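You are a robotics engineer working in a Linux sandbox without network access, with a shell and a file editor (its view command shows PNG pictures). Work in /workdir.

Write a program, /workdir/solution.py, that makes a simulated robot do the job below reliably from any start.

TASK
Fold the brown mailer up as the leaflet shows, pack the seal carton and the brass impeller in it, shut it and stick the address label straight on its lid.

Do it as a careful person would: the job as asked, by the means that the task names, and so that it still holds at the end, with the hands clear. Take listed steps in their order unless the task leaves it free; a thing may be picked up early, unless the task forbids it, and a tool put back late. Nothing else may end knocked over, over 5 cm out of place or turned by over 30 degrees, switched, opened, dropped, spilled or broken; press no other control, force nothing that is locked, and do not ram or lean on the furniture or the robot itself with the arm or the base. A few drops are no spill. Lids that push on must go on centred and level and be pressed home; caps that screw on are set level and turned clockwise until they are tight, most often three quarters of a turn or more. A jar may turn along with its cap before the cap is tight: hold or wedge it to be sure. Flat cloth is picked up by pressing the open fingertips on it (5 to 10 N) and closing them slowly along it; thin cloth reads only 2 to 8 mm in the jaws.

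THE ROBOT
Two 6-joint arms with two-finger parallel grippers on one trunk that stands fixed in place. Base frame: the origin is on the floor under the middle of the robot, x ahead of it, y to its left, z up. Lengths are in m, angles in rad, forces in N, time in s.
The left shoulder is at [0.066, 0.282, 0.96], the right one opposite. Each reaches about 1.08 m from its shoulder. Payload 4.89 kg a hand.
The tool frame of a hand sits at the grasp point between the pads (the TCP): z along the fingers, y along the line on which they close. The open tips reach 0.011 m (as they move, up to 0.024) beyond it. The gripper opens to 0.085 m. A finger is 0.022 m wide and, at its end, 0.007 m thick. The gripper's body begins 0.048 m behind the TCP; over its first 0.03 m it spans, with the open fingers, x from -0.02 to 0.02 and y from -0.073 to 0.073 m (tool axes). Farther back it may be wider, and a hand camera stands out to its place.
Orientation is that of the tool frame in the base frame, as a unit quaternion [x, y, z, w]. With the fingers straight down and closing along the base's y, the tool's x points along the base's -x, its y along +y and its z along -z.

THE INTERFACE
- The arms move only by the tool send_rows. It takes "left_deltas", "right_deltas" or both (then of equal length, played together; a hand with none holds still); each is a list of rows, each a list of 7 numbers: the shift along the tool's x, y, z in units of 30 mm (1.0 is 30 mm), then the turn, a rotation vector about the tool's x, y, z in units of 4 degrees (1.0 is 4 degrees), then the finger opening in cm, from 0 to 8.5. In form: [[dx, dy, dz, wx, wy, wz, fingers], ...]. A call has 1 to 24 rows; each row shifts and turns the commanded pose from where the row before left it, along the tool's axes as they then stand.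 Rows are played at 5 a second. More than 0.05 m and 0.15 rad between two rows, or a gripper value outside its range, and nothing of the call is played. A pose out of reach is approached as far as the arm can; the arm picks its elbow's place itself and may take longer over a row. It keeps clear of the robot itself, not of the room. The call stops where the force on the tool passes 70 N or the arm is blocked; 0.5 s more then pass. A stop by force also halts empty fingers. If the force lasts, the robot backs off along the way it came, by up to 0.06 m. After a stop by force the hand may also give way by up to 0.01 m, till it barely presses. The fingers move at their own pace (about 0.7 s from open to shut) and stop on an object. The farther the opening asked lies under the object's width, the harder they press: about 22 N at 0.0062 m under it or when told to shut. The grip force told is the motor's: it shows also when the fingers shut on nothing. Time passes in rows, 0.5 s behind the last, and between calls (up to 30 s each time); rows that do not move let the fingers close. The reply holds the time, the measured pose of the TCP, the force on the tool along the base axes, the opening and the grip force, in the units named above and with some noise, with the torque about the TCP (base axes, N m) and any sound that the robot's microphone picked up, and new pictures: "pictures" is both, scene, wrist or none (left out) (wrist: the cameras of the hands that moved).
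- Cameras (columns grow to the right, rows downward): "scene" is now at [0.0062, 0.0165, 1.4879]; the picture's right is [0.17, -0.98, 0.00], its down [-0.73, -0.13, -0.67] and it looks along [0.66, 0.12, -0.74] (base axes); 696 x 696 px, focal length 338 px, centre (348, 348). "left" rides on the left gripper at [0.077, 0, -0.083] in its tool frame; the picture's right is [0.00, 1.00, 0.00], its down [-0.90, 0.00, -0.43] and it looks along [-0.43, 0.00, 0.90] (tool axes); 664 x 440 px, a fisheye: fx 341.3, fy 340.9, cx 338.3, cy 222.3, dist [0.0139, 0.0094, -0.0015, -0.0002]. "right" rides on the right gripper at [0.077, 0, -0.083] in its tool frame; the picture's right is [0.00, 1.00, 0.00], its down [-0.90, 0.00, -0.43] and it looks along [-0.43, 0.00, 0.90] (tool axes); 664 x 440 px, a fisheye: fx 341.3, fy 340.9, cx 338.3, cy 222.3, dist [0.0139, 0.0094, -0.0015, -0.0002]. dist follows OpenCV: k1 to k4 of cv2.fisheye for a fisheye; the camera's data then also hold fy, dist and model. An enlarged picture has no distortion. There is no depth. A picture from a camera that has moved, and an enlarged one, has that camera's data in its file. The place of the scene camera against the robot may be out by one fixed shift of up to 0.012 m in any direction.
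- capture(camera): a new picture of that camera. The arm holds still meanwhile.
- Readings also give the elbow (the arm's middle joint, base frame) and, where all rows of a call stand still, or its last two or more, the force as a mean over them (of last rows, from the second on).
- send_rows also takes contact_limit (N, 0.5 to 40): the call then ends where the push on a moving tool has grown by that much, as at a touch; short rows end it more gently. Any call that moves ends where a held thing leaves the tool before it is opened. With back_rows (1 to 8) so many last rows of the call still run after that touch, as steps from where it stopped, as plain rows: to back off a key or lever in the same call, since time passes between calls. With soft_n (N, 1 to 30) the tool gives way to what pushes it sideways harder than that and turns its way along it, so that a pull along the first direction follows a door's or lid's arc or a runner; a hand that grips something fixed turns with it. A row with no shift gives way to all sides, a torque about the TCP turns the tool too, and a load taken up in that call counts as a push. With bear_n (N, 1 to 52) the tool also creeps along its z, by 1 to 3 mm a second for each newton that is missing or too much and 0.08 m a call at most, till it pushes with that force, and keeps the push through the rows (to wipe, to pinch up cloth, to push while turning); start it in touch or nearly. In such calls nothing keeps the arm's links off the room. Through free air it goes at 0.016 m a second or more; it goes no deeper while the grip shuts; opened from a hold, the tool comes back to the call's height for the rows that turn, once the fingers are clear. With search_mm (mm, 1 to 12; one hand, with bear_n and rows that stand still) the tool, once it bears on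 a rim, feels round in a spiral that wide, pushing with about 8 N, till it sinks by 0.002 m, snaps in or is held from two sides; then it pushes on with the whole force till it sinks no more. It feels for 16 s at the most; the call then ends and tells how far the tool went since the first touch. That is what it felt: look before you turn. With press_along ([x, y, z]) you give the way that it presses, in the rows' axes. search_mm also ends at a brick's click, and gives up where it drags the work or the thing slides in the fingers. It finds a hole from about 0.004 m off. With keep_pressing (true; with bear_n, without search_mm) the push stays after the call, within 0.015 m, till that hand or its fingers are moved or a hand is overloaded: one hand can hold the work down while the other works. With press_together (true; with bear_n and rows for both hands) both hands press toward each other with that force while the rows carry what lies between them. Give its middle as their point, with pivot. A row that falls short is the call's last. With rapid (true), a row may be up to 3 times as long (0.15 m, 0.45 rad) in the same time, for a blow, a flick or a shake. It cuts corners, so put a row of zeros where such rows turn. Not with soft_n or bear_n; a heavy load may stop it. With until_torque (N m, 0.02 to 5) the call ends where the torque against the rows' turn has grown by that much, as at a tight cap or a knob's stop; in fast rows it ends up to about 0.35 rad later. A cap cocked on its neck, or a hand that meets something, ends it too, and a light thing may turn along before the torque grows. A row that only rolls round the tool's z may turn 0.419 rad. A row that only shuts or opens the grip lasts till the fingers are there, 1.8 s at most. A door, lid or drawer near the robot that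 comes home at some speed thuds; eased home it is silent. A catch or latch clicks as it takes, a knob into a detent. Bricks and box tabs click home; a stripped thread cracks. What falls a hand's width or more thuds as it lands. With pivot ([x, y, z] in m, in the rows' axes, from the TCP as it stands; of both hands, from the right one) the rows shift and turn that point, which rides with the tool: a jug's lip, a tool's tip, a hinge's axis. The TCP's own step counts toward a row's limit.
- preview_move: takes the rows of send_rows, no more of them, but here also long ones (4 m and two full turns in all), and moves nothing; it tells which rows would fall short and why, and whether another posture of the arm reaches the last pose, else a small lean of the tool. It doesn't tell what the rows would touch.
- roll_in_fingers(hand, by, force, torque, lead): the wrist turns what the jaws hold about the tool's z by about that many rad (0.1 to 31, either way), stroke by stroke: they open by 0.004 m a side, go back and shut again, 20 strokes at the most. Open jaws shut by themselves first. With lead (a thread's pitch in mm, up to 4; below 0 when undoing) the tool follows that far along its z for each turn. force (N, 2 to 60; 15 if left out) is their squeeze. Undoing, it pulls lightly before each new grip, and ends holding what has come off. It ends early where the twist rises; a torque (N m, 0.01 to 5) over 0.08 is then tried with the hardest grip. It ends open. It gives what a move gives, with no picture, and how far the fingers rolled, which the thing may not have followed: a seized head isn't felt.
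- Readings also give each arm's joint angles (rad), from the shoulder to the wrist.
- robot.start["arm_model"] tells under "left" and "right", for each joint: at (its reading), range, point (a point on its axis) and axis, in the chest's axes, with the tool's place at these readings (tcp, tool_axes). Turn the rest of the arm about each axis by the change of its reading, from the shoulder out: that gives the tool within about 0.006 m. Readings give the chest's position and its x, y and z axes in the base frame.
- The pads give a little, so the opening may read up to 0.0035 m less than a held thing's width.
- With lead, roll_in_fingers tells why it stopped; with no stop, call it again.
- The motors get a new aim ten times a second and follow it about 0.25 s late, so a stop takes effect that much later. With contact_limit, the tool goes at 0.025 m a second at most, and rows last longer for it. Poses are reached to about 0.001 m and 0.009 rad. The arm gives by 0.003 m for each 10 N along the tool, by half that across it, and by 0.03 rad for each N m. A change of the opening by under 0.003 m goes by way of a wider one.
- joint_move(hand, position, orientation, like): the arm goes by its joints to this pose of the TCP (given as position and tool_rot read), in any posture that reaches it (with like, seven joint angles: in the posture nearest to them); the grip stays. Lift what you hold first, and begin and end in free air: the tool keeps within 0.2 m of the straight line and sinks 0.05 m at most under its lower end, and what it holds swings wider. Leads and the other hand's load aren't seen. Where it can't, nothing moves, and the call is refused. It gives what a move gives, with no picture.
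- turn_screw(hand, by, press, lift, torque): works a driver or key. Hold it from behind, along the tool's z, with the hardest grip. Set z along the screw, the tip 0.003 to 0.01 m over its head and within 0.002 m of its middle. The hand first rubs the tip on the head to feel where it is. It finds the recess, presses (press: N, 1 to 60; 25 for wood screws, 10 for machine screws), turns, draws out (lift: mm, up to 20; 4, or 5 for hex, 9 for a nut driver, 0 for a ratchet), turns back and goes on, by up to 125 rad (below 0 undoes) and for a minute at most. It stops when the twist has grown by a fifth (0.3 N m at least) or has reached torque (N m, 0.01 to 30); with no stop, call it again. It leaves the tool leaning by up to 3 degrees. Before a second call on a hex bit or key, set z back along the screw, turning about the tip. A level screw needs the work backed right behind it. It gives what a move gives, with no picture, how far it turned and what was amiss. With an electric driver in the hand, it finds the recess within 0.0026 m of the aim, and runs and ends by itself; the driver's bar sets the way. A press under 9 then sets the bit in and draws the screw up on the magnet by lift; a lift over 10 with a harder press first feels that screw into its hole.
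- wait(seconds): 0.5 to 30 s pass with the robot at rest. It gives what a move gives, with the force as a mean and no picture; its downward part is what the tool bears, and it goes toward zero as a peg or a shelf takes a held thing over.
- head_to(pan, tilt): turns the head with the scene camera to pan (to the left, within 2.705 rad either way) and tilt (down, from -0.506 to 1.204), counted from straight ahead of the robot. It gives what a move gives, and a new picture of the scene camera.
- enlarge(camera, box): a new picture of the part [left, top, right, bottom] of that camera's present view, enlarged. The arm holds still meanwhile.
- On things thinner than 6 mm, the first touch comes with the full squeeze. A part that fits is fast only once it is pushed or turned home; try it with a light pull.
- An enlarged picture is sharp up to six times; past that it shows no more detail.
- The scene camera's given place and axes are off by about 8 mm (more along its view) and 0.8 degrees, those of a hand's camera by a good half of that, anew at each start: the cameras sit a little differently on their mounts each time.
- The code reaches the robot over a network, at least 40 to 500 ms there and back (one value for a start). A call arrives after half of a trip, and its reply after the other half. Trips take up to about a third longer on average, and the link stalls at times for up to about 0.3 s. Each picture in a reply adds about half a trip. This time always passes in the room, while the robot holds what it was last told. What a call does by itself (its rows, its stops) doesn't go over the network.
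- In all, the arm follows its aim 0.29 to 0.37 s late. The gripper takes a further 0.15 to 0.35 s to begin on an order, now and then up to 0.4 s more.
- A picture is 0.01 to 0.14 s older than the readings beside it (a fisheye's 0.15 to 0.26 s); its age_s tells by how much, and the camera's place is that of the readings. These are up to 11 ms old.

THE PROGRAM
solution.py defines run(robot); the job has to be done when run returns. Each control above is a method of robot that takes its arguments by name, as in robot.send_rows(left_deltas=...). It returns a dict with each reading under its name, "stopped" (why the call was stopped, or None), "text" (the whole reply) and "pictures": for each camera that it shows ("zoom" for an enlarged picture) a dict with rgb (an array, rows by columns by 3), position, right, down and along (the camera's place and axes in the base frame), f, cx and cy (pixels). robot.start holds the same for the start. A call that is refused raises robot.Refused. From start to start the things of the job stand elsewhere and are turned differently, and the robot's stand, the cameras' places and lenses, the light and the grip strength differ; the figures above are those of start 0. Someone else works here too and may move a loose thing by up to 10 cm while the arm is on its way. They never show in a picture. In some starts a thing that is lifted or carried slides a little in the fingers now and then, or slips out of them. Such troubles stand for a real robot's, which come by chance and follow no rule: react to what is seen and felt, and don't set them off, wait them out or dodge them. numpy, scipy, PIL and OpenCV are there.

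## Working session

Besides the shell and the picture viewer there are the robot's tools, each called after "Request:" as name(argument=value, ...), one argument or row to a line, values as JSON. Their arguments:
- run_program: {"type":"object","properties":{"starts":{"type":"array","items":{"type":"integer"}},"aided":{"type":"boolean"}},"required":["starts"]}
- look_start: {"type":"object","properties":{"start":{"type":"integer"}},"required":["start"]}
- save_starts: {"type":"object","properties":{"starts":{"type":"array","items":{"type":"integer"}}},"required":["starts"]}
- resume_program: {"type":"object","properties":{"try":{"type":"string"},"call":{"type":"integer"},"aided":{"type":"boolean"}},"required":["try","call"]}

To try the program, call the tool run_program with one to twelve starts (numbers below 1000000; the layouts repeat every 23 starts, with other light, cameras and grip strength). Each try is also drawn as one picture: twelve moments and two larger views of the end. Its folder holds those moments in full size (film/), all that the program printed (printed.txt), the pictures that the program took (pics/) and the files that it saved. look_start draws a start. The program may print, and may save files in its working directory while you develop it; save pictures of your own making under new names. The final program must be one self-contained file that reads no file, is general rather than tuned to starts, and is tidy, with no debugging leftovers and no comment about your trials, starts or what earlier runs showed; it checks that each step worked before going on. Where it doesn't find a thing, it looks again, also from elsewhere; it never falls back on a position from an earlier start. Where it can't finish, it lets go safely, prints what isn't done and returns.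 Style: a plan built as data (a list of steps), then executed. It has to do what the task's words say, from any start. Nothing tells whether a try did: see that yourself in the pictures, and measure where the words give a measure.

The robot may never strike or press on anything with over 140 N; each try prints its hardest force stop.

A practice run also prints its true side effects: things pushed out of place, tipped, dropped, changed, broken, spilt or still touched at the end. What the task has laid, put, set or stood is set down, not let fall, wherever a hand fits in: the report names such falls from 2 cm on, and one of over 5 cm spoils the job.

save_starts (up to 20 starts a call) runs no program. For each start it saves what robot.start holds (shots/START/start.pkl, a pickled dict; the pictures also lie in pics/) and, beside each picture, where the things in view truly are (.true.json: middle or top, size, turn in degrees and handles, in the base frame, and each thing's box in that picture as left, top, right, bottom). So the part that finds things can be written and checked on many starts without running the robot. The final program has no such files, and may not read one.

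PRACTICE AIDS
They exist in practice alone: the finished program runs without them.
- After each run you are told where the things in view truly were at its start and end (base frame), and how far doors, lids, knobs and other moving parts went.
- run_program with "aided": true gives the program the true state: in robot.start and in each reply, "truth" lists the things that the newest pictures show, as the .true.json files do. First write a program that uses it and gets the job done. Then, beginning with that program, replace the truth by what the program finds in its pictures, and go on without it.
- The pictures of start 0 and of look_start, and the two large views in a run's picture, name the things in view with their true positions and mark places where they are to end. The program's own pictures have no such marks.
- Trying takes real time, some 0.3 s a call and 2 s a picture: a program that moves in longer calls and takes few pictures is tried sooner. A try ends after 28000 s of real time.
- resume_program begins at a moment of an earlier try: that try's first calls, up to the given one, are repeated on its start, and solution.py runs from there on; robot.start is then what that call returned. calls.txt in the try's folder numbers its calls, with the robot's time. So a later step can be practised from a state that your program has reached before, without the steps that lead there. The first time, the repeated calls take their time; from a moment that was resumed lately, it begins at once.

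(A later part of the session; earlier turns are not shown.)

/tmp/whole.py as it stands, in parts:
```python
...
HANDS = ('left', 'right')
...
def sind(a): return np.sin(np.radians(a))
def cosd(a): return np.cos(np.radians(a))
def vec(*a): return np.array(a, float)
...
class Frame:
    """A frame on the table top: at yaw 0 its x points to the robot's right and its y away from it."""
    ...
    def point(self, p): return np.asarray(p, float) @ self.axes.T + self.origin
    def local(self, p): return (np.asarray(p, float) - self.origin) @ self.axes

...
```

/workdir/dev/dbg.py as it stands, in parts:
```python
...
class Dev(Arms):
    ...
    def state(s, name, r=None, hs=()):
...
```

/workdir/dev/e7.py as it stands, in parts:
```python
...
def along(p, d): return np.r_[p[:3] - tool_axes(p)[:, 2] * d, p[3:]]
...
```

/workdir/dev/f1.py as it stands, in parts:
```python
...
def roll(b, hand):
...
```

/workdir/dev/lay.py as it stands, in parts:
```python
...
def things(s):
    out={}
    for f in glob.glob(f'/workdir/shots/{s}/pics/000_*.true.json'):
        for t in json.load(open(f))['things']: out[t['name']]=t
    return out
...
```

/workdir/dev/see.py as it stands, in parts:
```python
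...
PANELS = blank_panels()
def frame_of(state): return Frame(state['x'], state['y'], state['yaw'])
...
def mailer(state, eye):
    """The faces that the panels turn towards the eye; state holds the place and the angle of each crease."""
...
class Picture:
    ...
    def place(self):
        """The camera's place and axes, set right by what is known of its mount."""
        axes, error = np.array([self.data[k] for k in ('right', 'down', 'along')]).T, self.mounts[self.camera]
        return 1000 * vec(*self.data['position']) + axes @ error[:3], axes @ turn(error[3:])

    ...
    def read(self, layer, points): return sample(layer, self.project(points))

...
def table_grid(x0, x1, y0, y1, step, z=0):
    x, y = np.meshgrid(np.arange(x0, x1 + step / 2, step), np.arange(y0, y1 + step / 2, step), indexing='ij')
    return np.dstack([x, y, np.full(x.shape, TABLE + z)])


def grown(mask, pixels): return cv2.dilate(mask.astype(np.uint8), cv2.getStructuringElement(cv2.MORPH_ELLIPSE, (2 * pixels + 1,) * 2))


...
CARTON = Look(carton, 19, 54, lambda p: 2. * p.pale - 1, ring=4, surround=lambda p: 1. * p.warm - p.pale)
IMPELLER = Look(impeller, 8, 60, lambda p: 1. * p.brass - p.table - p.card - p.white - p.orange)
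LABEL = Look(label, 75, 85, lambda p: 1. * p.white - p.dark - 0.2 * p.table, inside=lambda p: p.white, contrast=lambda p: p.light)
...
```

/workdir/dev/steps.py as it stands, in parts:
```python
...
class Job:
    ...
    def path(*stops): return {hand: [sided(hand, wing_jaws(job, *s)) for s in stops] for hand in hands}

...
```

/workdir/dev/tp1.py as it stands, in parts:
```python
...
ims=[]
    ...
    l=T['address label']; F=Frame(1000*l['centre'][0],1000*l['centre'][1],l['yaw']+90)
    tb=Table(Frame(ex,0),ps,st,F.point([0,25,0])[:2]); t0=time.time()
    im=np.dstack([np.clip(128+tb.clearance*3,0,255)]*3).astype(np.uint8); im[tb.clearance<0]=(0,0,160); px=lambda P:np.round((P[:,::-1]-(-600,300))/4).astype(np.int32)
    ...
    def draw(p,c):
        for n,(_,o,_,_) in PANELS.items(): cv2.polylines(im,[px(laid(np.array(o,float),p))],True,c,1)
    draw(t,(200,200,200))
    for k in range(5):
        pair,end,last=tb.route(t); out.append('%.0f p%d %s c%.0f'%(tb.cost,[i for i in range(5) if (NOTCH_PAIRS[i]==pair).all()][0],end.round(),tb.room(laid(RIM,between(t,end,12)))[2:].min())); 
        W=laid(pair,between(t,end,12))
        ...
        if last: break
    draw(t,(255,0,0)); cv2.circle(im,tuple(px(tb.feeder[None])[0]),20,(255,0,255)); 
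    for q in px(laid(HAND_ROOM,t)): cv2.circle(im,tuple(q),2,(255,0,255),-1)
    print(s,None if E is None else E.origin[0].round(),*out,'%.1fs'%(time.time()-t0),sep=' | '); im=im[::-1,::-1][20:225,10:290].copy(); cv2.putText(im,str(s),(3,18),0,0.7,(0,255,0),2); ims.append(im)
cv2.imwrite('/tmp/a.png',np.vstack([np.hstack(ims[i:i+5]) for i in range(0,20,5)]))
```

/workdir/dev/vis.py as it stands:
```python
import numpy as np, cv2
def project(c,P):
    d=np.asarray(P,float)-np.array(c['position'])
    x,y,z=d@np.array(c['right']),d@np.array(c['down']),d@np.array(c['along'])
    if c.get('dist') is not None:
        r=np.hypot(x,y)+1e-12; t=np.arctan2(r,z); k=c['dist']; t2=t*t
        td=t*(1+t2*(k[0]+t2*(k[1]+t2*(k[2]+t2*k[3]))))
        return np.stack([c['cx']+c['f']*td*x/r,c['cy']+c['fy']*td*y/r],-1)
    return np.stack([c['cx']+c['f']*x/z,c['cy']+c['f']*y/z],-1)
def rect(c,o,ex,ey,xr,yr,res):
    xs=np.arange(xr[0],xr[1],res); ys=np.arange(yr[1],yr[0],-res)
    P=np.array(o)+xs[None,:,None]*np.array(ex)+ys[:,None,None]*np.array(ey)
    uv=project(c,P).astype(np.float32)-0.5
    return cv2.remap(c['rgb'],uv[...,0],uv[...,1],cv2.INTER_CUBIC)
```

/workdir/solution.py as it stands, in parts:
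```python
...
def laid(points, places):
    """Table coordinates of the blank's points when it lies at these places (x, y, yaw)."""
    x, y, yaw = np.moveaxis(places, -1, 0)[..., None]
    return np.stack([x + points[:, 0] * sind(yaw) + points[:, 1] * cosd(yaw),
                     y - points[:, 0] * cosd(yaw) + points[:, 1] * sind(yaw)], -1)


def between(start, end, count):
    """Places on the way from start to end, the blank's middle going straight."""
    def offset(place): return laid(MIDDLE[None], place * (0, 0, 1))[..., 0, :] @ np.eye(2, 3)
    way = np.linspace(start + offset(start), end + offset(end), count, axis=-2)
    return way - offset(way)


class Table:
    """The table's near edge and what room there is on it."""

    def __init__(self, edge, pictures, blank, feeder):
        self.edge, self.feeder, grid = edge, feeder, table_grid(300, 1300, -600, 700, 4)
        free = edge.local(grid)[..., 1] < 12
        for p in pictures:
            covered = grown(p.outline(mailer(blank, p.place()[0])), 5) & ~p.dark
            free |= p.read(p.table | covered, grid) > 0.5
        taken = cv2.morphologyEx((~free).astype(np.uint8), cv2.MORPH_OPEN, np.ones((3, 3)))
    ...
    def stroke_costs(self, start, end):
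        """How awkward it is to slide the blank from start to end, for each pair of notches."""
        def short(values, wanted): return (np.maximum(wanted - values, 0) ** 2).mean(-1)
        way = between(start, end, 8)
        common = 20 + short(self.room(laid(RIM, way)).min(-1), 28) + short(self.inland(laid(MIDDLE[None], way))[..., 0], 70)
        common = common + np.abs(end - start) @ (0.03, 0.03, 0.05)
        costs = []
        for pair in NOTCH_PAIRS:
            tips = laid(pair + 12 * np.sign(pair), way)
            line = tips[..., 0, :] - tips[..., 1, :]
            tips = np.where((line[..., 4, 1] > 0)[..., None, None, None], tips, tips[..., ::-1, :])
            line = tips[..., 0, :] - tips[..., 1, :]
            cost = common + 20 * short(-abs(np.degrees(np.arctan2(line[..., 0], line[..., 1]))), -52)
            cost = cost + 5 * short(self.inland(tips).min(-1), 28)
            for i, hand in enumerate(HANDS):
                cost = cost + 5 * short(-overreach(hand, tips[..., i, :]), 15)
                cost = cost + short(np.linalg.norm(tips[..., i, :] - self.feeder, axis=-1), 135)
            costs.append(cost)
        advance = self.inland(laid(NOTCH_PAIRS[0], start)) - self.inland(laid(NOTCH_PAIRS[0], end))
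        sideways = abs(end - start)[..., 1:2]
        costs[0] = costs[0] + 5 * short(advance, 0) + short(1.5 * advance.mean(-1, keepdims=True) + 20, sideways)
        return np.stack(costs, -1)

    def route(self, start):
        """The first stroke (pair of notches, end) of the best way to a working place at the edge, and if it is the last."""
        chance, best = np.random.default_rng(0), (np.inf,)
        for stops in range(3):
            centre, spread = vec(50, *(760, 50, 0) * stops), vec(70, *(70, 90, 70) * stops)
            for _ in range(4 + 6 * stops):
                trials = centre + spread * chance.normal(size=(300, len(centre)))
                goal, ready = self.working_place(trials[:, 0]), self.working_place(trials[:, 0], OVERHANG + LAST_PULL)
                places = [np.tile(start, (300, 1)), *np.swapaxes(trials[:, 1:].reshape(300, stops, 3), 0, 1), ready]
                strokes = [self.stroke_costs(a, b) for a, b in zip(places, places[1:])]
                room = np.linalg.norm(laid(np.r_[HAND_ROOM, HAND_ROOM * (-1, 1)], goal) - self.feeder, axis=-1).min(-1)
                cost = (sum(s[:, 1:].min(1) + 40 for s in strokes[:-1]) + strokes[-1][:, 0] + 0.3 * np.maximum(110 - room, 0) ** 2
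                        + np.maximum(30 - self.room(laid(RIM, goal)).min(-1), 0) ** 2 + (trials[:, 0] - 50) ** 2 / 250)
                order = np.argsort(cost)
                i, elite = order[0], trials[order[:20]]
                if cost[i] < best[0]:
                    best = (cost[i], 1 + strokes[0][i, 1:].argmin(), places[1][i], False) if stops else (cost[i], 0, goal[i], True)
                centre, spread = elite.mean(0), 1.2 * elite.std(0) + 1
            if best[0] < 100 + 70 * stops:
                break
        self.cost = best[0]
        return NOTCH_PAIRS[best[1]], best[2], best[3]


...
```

```bash
cd /workdir && awk '/^13 pack/{on=1} /^15 take/{on=0} on' runs/049_start0/log.txt | cut -c1-130; awk '/^12 push/{on=1} /^15 take/{on=0} on' runs/049_start6/log.txt | cut -c1-130 | head -24; python3 - <<'E'
import sys; sys.path.insert(0,'/workdir/dev')
from lay import things
for s in range(20):
    T=things(s); f=lambda n:'(%4.0f %4.0f %4.0f)'%(1000*T[n]['centre'][0],1000*T[n]['centre'][1],(T[n]['yaw']+90+180)%360-180) if n in T else '-'
    print(s,f('brown mailer'),'c',f('seal carton'),'i',f('brass impeller'),'l',f('address label'))
E
```

```text
13 pack: True c130 t284 Ba=85
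      c131 R[256.4  45.6  91.6] F[0.1 0.5 0.2] g76.9 
    find c132 impeller True [ 728. -190.    0.] true [ 728. -191.   21.]
      c133 R[256.1  47.4  34. ] F[-0.6 -0.1 -1.1] g76.9 
      c134 R[257.1  47.8  10.1] F[-0.3  0.2 -0.3] g76.9 
      c135 R[257.   47.9  12.2] F[-0.1 -0.1 -0.1] g42.7 
      c136 R[257.   47.9   4.4] F[ 0.1 -0.  -0. ] g60.7 
      c137 R[258.4  46.8 110.6] F[ 0.  -0.3  0.6] g60.7 
    find c138 impeller True [ 773. -118.    0.] true [ 775. -118.   14.]
      c139 R[289.2 -70.3 155.7] F[ 0.6 -0.4  0.1] g0.0 
    fit c140 q0.92 true-est(-0.9 -0.5 z1.0 yaw -0.3 tilt 0) Ba 85/85 Li -1/0
14 pack: False c140 t300 Ba=85
      c141 R[187.   92.3  87.2] F[-0.6  0.1 -0. ] g76.2 
    find c142 impeller True [ 774. -117.    0.] true [ 775. -118.   14.]
      c143 R[183.2  93.6  33.3] F[0.3 0.4 0.4] g76.2 
      c144 R[183.2  93.8  11.1] F[0.6 0.6 0.1] g76.2 
      c145 R[183.   93.5  13.2] F[ 0.3 -0.   0.2] g51.9 
      c146 R[183.1  94.2  31.8] F[-0.1  0.4 -0.1] g51.9 
      c147 R[188.8   1.2  29.3] F[ 0.9  0.2 -1.2] g51.9 
      c148 R[24.1  2.8 21.9] F[ 0.8 -0.3 -1.7] g51.9 
    c149 !! stopped in row 1 (right hand): the force on the tool changed by as much as was asked; the commanded pose now lies on t
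      c149 R[23.6  2.1  8.3] F[-0.6 -0.4  0.7] g51.9 touch
      c150 R[23.6  2.   8.3] F[ 0.2 -0.3  0. ] g60.1 
      c151 R[ 23.1   4.4 108.1] F[-0.1 -0.6  0.1] g60.1 
    find c152 impeller True [680.8  42.5   0. ] true [681.  42. -18.]
      c153 R[291.7 -73.  155.7] F[-0.2  0.2 -0.3] g0.0 
    fit c154 q0.93 true-est(-0.9 -0.5 z1.0 yaw -0.3 tilt 0) Ba 85/85 Li -1/0
14 pack: True c154 t324 Ba=85
      c155 L[-105.4   64.2  107.1] F[ 0.1  0.2 -0.2] g45.6 
      c156 L[-110.    64.7  110.2] F[ 0.4 -0.   0.6] g14.4 
      c157 L[-108.1   64.7  108.5] F[-0.5  0.5 -0.1] g3.0 
12 push_inland: True c108 t248 Ba=84 RT=86 RI=93
      c109 R[224.2 185.5  90.9] F[-0.3  0.   0.2] g72.7 
    find c110 carton True [ 942. -162.  -75.] true [ 942. -162.  -74.]
      c111 R[231.9 257.9  40.4] F[ 0.9  0.1 -0.1] g24.5 
      c112 R[234.8 263.7   9.4] F[ 0.3 -0.4  0.3] g24.5 
      c113 R[214.  159.2   9.4] F[-0.4  0.3  2.3] g24.5 
      c114 R[216.8 170.7  61.8] F[ 0.4 -0.1  0.7] g24.5 
      c115 R[208.8 123.9  89.9] F[-0.1 -0.3 -0. ] g72.3 
    find c116 carton True [ 852.9 -140.7   81. ] true [ 852. -140.  -99.]
      c117 R[203.  117.2  32.7] F[-0.1  0.3  1. ] g72.3 
      c118 R[201.2 119.   10.3] F[ 0.6  1.1 -0.3] g72.3 
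      c119 R[201.1 118.9  11.8] F[-0.1 -0.2  0.1] g48.0 
      c120 R[199.3 117.3  29.5] F[-0.1  0.2  0.5] g48.0 
      c121 R[192.9   2.3  31.9] F[-0.3 -0.5 -0.5] g48.0 
      c122 R[-11.9   3.1  17.8] F[ 0.3 -0.1  0.3] g48.0 
    c123 !! stopped in row 1 (right hand): the force on the tool changed by as much as was asked; the commanded pose now lies on t
      c123 R[-12.5   1.4   7.5] F[ 1.3 -0.1  0.6] g48.0 touch
      c124 R[-12.7   0.4   8.6] F[ 0.2 -0.1 -0. ] g56.0 
      c125 R[-42.6   1.4  20.8] F[ 0.2 -0.5  0.3] g60.2 
      c126 R[-20.7   0.3  60. ] F[-0.1 -0.3  0.1] g60.2 
      c127 R[-20.7   0.1 111.4] F[ 0.4 -0.1  0.2] g60.2 
    find c128 carton True [736.5  97.3   0. ] true [ 735.   97. -179.]
      c129 R[291.5 -72.9 152.9] F[-0.2  0.1 -0.2] g0.0 
    fit c130 q0.96 true-est(-0.1 -1.3 z1.0 yaw -0.6 tilt 0) Ba 85/84 Li -0/0
0 ( 724  101  -13) c ( 834 -190   40) i ( 728 -191  111) l ( 857  378   14)
1 ( 743    5    7) c ( 834 -328  -20) i ( 967 -136 -131) l ( 688  352    1)
2 ( 758   15   17) c ( 905 -262   66) i ( 919 -128  143) l ( 889  284   27)
3 ( 810   42  122) c ( 847 -250 -173) i ( 933 -304   30) l ( 806  379  -39)
4 ( 745   57   -2) c ( 825 -208  -44) i ( 919 -165 -121) l ( 765  419  -20)
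5 ( 690   36    1) c ( 965 -210    1) i ( 783 -242  175) l ( 892  265   33)
6 ( 746   55    3) c ( 942 -162   16) i ( 843 -250   10) l ( 933  448  -24)
7 ( 718   66   -4) c ( 766 -300  129) i ( 911 -233 -165) l ( 809  376  -20)
8 ( 759  -20  -20) c ( 713 -350   62) i ( 877 -265  -46) l ( 798  383  -13)
9 ( 729   74  -11) c ( 762 -312  -77) i ( 876 -177  103) l ( 858  358  -15)
10 ( 782  180   35) c ( 758 -165  162) i ( 938 -155   33) l ( 748  493  -10)
11 ( 725  133   35) c ( 802 -185  117) i ( 660  -90 -139) l ( 823  490   -5)
12 ( 741  -12    6) c ( 832 -349   85) i ( 912 -222 -145) l ( 890  386   -4)
13 ( 827  164 -131) c ( 842 -196 -121) i ( 948  -96 -156) l ( 898  437   22)
14 ( 763   99  -18) c ( 730 -261 -135) i ( 880 -184   23) l ( 773  440   24)
15 ( 867  -32 -146) c ( 655 -312 -130) i ( 822 -300   12) l ( 881  377  -18)
16 ( 796  183    3) c ( 688 -203 -142) i ( 876 -124 -100) l ( 878  456  -31)
17 ( 731   57   13) c ( 959 -168   31) i ( 749 -253  -78) l ( 854  361   33)
18 ( 758   25   17) c ( 719 -257 -173) i ( 966 -206 -123) l ( 962  306  -16)
19 ( 742   29    4) c ( 746 -303 -173) i ( 874 -303  145) l ( 848  279   30)
```

```bash
cd /workdir && python3 dev/tp1.py 2>&1 | cut -c1-200 | awk '$1==3||$1==13||$1==15||$1==11||$1==10'
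```

```text
3 | 587.0 | 1017 p4 [776. -69.  82.] c14 | 261 p3 [716.  83.  13.] c20 | 44 p0 [622. -17.   0.] c61 | 4.2s
10 | 640.0 | 134 p1 [754. 174.   0.] c35 | 71 p0 [672. 114.   0.] c26 | 0.7s
11 | 602.0 | 570 p1 [716. 206.  -2.] c32 | 505 p0 [622. 174.   0.] c20 | 4.4s
13 | 645.0 | 2937 p3 [811. 170. -91.] c28 | 1099 p4 [690. 178. -29.] c14 | 88 p2 [722. 101. -10.] c31 | 23 p0 [672.  61.   0.] c34 | 4.8s
15 | 597.0 | 197 p3 [775. 170. -92.] c39 | 114 p4 [738.   5. -34.] c55 | 26 p0 [622.  46.   0.] c66 | 3.1s
```

View /tmp/a.png

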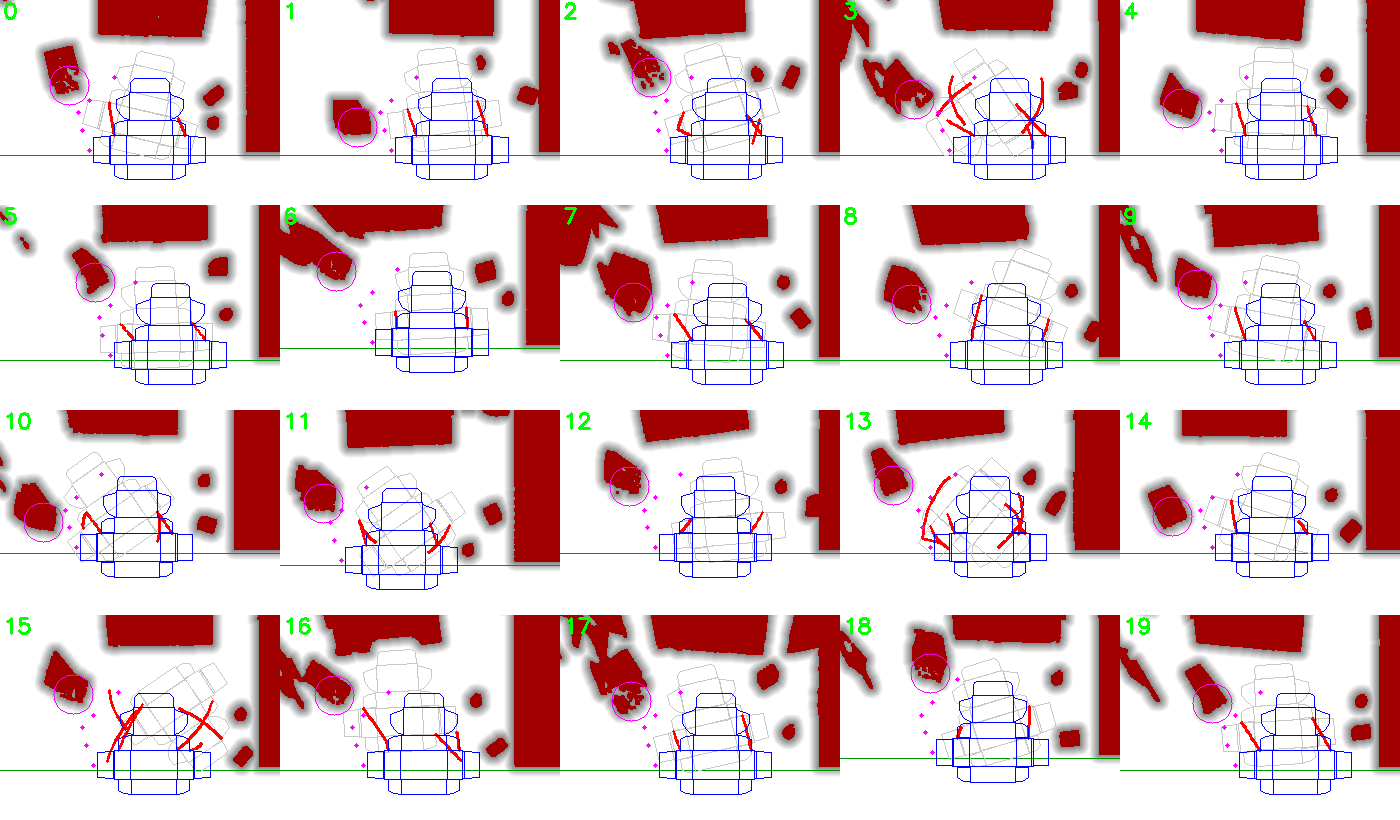

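```bash
cd /workdir && cp -r dev /tmp/dev_049 && cat > dev/route.py <<'E'


# ---------------------------------------------------------------- room on the table

MIDDLE = vec(0, 60)
NOTCH_PAIRS = vec(((-1, 1), (1, 1)), ((-1, 1), (1, -1)), ((-1, -1), (1, 1))) * (141.7, 57.8)
RIM = np.vstack([np.linspace(o, np.roll(o, -1, 0), 2, endpoint=False).reshape(-1, 2)
                 for name, (_, o, _, _) in PANELS.items() if name.split()[-1] in ('front', 'tuck', 'ear', 'wing', 'inner')])
HAND_ROOM = vec((-240, 0), (-270, 80), (-285, 150), (-240, 200), (-140, 290))
RADIUS = {CARTON: 43, IMPELLER: 26}
OVERHANG, LAST_PULL = 22, 25


def place_of(state): return vec(state['x'], state['y'], state['yaw'])
def to_shoulder(hand, xy): return vec(60, 420 if hand == 'left' else -420) - xy


def overreach(hand, xy):
    """How far a place lies beyond the reach of an upright hand."""
    return np.linalg.norm(to_shoulder(hand, xy), axis=-1) - 900


def lean_for(hand, xy):
    """The lean towards the shoulder that brings a place within the hand's reach."""
    way = to_shoulder(hand, xy)
    return way / np.linalg.norm(way) * np.interp(overreach(hand, xy), [0, 45, 85, 119, 144], [0, 10, 20, 30, 40])


def laid(points, places):
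    """Table coordinates of the blank's points when it lies at these places (x, y, yaw)."""
    x, y, yaw = np.moveaxis(places, -1, 0)[..., None]
    return np.stack([x + points[:, 0] * sind(yaw) + points[:, 1] * cosd(yaw),
                     y - points[:, 0] * cosd(yaw) + points[:, 1] * sind(yaw)], -1)


def between(start, end, count):
    """Places on the way from start to end, the blank's middle going straight."""
    def offset(place): return laid(MIDDLE[None], place * (0, 0, 1))[..., 0, :] @ np.eye(2, 3)
    way = np.linspace(start + offset(start), end + offset(end), count, axis=-2)
    return way - offset(way)


class Table:
    """The table's near edge and what room there is on it."""

    def __init__(self, edge, pictures, blank, places):
        self.edge, self.places, grid = edge, places, table_grid(300, 1300, -600, 700, 4)
        free = edge.local(grid)[..., 1] < 12
        for look, radius in RADIUS.items():
            free |= np.linalg.norm(grid[..., :2] - place_of(places[look])[:2], axis=-1) < radius + 12
        for p in pictures:
            covered = grown(p.outline(mailer(blank, p.place()[0])), 5) & ~p.dark
            free |= p.read(p.table | covered, grid) > 0.5
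        taken = cv2.morphologyEx((~free).astype(np.uint8), cv2.MORPH_OPEN, np.ones((3, 3)))
        self.clearance = 4 * (cv2.distanceTransform(1 - taken, cv2.DIST_L2, 5) - cv2.distanceTransform(taken, cv2.DIST_L2, 5))

    def room(self, xy, parts=tuple(RADIUS)):
        """The distance to whatever stands on the table, the mailer aside."""
        cells = np.clip(np.round((xy - (300, -600)) / 4), 0, vec(*self.clearance.shape) - 1).astype(int)
        return np.min([self.clearance[cells[..., 0], cells[..., 1]]]
                      + [np.linalg.norm(xy - place_of(self.places[k])[:2], axis=-1) - RADIUS[k] for k in parts], axis=0)

    def inland(self, xy): return (xy - self.edge.origin[:2]) @ self.edge.axes[:2, 1]
    def to_feeder(self, xy): return np.linalg.norm(xy - frame_of(self.places[LABEL]).point([0, 25, 0])[:2], axis=-1)

    def spot_for(self, look, box):
        """A free spot for a part, within easy reach and as far to the right as may be; None if it lies well enough."""
        def cost(xy): return xy[..., 1] + 2 * np.maximum(overreach('right', xy) + 85, 0) + 0.05 * xy[..., 0]
        spots = table_grid(600, 950, -400, 0, 8)[..., :2].reshape(-1, 2)
        outline = np.vstack(mailer(box, np.zeros(3)))[:, :2]
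        free = np.min([self.room(spots, ()) - 52, self.room(spots, [k for k in RADIUS if k is not look and self.inland(place_of(self.places[k])[:2]) > 0]) - 48,
                       self.inland(spots) - 75, np.linalg.norm(spots[:, None] - outline, axis=-1).min(1) - 70], axis=0)
        best = spots[np.argmin(cost(spots) - 10 * np.minimum(free, 0))]
        return best if cost(best) < cost(place_of(self.places[look])[:2]) - 60 else None

    def working_place(self, along, inland=OVERHANG):
        return (self.edge.origin + along[..., None] * -self.edge.axes[:, 0] + inland * self.edge.axes[:, 1]) * (1, 1, 0) + (0, 0, self.edge.yaw)

    def stroke_costs(self, start, end):
        """How awkward it is to slide the blank from start to end, for each pair of notches."""
        def short(values, wanted): return (np.maximum(wanted - values, 0) ** 2).mean(-1)
        way = between(start, end, 8)
        common = 20 + short(self.room(laid(RIM, way)).min(-1), 28) + short(self.inland(laid(MIDDLE[None], way))[..., 0], 70)
        common = common + np.abs(end - start) @ (0.03, 0.03, 0.05)
        costs = []
        for pair in NOTCH_PAIRS:
            tips = laid(pair + 12 * np.sign(pair), way)
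            line = tips[..., 0, :] - tips[..., 1, :]
            tips = np.where((line[..., 4, 1] > 0)[..., None, None, None], tips, tips[..., ::-1, :])
            line = tips[..., 0, :] - tips[..., 1, :]
            cost = common + 20 * short(-abs(np.degrees(np.arctan2(line[..., 0], line[..., 1]))), -72)
            cost = cost + 8 * short(self.inland(tips).min(-1), 28)
            for i, hand in enumerate(HANDS):
                beyond = overreach(hand, tips[..., i, :])
                cost = cost + 8 * short(-beyond, -115) + 0.01 * short(-beyond, 0) + 3 * short(self.to_feeder(tips[..., i, :]), 140)
            costs.append(cost)
        advance = self.inland(laid(NOTCH_PAIRS[0], start)) - self.inland(laid(NOTCH_PAIRS[0], end))
        sideways = abs(end - start)[..., 1:2]
        costs[0] = costs[0] + 5 * short(advance, 0) + short(1.5 * advance.mean(-1, keepdims=True) + 20, sideways)
        return np.stack(costs, -1)

    def route(self, start):
        """The first stroke (pair of notches, end) of the best way to a working place at the edge, and if it is the last."""
        chance, best = np.random.default_rng(0), (np.inf,)
        for stops in range(4):
            turning = np.linspace(start[2], 0, stops + 1)[1:]
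            centre, spread = vec(50, *np.ravel([(self.edge.origin[0] + 160, 50, yaw) for yaw in turning])), vec(70, *(60, 80, 40) * stops)
            for _ in range(4 + 8 * stops):
                trials = centre + spread * chance.normal(size=(300, len(centre)))
                goal, ready = self.working_place(trials[:, 0]), self.working_place(trials[:, 0], OVERHANG + LAST_PULL)
                places = [np.tile(start, (300, 1)), *np.swapaxes(trials[:, 1:].reshape(300, stops, 3), 0, 1), ready]
                strokes = [self.stroke_costs(a, b) for a, b in zip(places, places[1:])]
                cost = (sum(s[:, 1:].min(1) + 40 for s in strokes[:-1]) + strokes[-1][:, 0] + (trials[:, 0] - 50) ** 2 / 250
                        + 0.3 * np.maximum(120 - self.to_feeder(laid(HAND_ROOM, goal)).min(-1), 0) ** 2
                        + np.maximum(30 - self.room(laid(RIM, goal)).min(-1), 0) ** 2)
                order = np.argsort(cost)
                i, elite = order[0], trials[order[:20]]
                if cost[i] < best[0]:
                    best = (cost[i], 1 + strokes[0][i, 1:].argmin(), places[1][i], False) if stops else (cost[i], 0, goal[i], True)
                centre, spread = elite.mean(0), 1.2 * elite.std(0) + 1
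            if best[0] < 100 + 70 * stops:
                break
        self.cost = best[0]
        return NOTCH_PAIRS[best[1]], best[2], best[3]
E
python3 - <<'E'
s=open('/workdir/dev/tp1.py').read()
s=s.replace("for s in range(20):","for s in (eval(sys.argv[1]) if len(sys.argv)>1 else range(20)):")
s=s.replace("tb=Table(Frame(ex,0),ps,st,F.point([0,25,0])[:2]); t0=time.time()","""PL={k:dict(x=1000*T[n]['centre'][0],y=1000*T[n]['centre'][1],yaw=T[n]['yaw']+90) for k,n in ((CARTON,'seal carton'),(IMPELLER,'brass impeller'),(LABEL,'address label'))}
    tb=Table(Frame(ex,0),ps,st,PL); t0=time.time(); moved=[]
    for k in RADIUS:
        b=tb.spot_for(k,st)
        if b is not None: moved.append((place_of(PL[k])[:2],b)); PL[k].update(x=b[0],y=b[1])""")
s=s.replace("    draw(t,(200,200,200))","""    draw(t,(200,200,200))
    for a,b in moved: cv2.line(im,*[tuple(int(v) for v in q) for q in px(np.array([a,b]))],(0,160,0),1)
    for k in RADIUS: cv2.circle(im,tuple(int(v) for v in px(place_of(PL[k])[None,:2])[0]),RADIUS[k]//4,(0,140,255),-1)""")
s=s.replace("range(5) if (NOTCH","range(3) if (NOTCH").replace("tb.feeder[None]","F.point([[0,25,0]])[:,:2]").replace("for k in range(5):","for k in range(6):")
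s=s.replace("'%.0f p%d %s c%.0f'","'%.0f p%d %s c%.0f f%.0f i%.0f'").replace("[2:].min())); ","[2:].min(),tb.to_feeder(laid(pair+12*np.sign(pair),between(t,end,12))).min(),tb.inland(laid(pair+12*np.sign(pair),between(t,end,12))).min())); ")
s=s.replace("cv2.imwrite('/tmp/a.png',np.vstack([np.hstack(ims[i:i+5]) for i in range(0,20,5)]))","ims+=[ims[0]*0]*(-len(ims)%5)\ncv2.imwrite('/tmp/a.png',np.vstack([np.hstack(ims[i:i+5]) for i in range(0,len(ims),5)]))")
open('/workdir/dev/tp1.py','w').write(s)
E
python3 dev/tp1.py 2>&1 | cut -c1-220
```

```text
0 | 599.0 | 25 p0 [622.  40.   0.] c45 f159 i92 | 0.4s
1 | 601.0 | 54 p0 [622. -36.   0.] c34 f204 i92 | 0.4s
2 | 594.0 | 47 p0 [622. -23.   0.] c30 f173 i92 | 0.3s
3 | 587.0 | 222 p2 [788. -68.  96.] c29 f195 i43 | 122 p1 [777. -24.   1.] c28 f232 i28 | 53 p0 [622. -24.   0.] c28 f232 i92 | 9.7s
4 | 599.0 | 105 p0 [622.  21.   0.] c26 f205 i92 | 2.1s
5 | 601.0 | 74 p0 [622. -24.   0.] c29 f180 i92 | 0.4s
6 | 632.0 | 22 p0 [672.  54.   0.] c58 f270 i92 | 0.4s
7 | 588.0 | 45 p0 [622. -20.   0.] c63 f157 i92 | 0.4s
8 | 596.0 | 42 p0 [622. -16.   0.] c56 f258 i92 | 0.4s
9 | 597.0 | 32 p0 [622.   9.   0.] c66 f150 i92 | 0.3s
10 | 640.0 | 90 p1 [767. 111.   1.] c62 f144 i50 | 25 p0 [672.  73.   0.] c30 f231 i92 | 2.4s
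11 | 602.0 | 87 p1 [704. 120.   6.] c47 f226 i50 | 24 p0 [622.  56.   0.] c30 f227 i92 | 2.7s
12 | 643.0 | 25 p0 [672.  24.   0.] c66 f265 i92 | 0.4s
13 | 645.0 | 533 p1 [ 839.  153. -105.] c17 f209 i58 | 320 p2 [804. 131.   3.] c24 f141 i23 | 26 p0 [672.  64.   0.] c30 f167 i92 | 29.5s
14 | 649.0 | 24 p0 [672.  48.   0.] c42 f235 i92 | 0.3s
15 | 597.0 | 171 p1 [789.  53. -96.] c24 f244 i43 | 92 p2 [721.  48.  -1.] c53 f174 i28 | 23 p0 [622.  43.   0.] c89 f203 i92 | 8.7s
16 | 590.0 | 96 p2 [702.  94.   1.] c31 f211 i30 | 29 p0 [622.  93.   0.] c29 f234 i92 | 2.6s
17 | 590.0 | 26 p0 [622.  27.   0.] c72 f188 i92 | 0.4s
18 | 645.0 | 25 p0 [672.  25.   0.] c71 f231 i92 | 0.5s
19 | 588.0 | 179 p2 [714.  31. -25.] c29 f179 i62 | 116 p0 [622. -51.   0.] c35 f155 i92 | 8.5s
```

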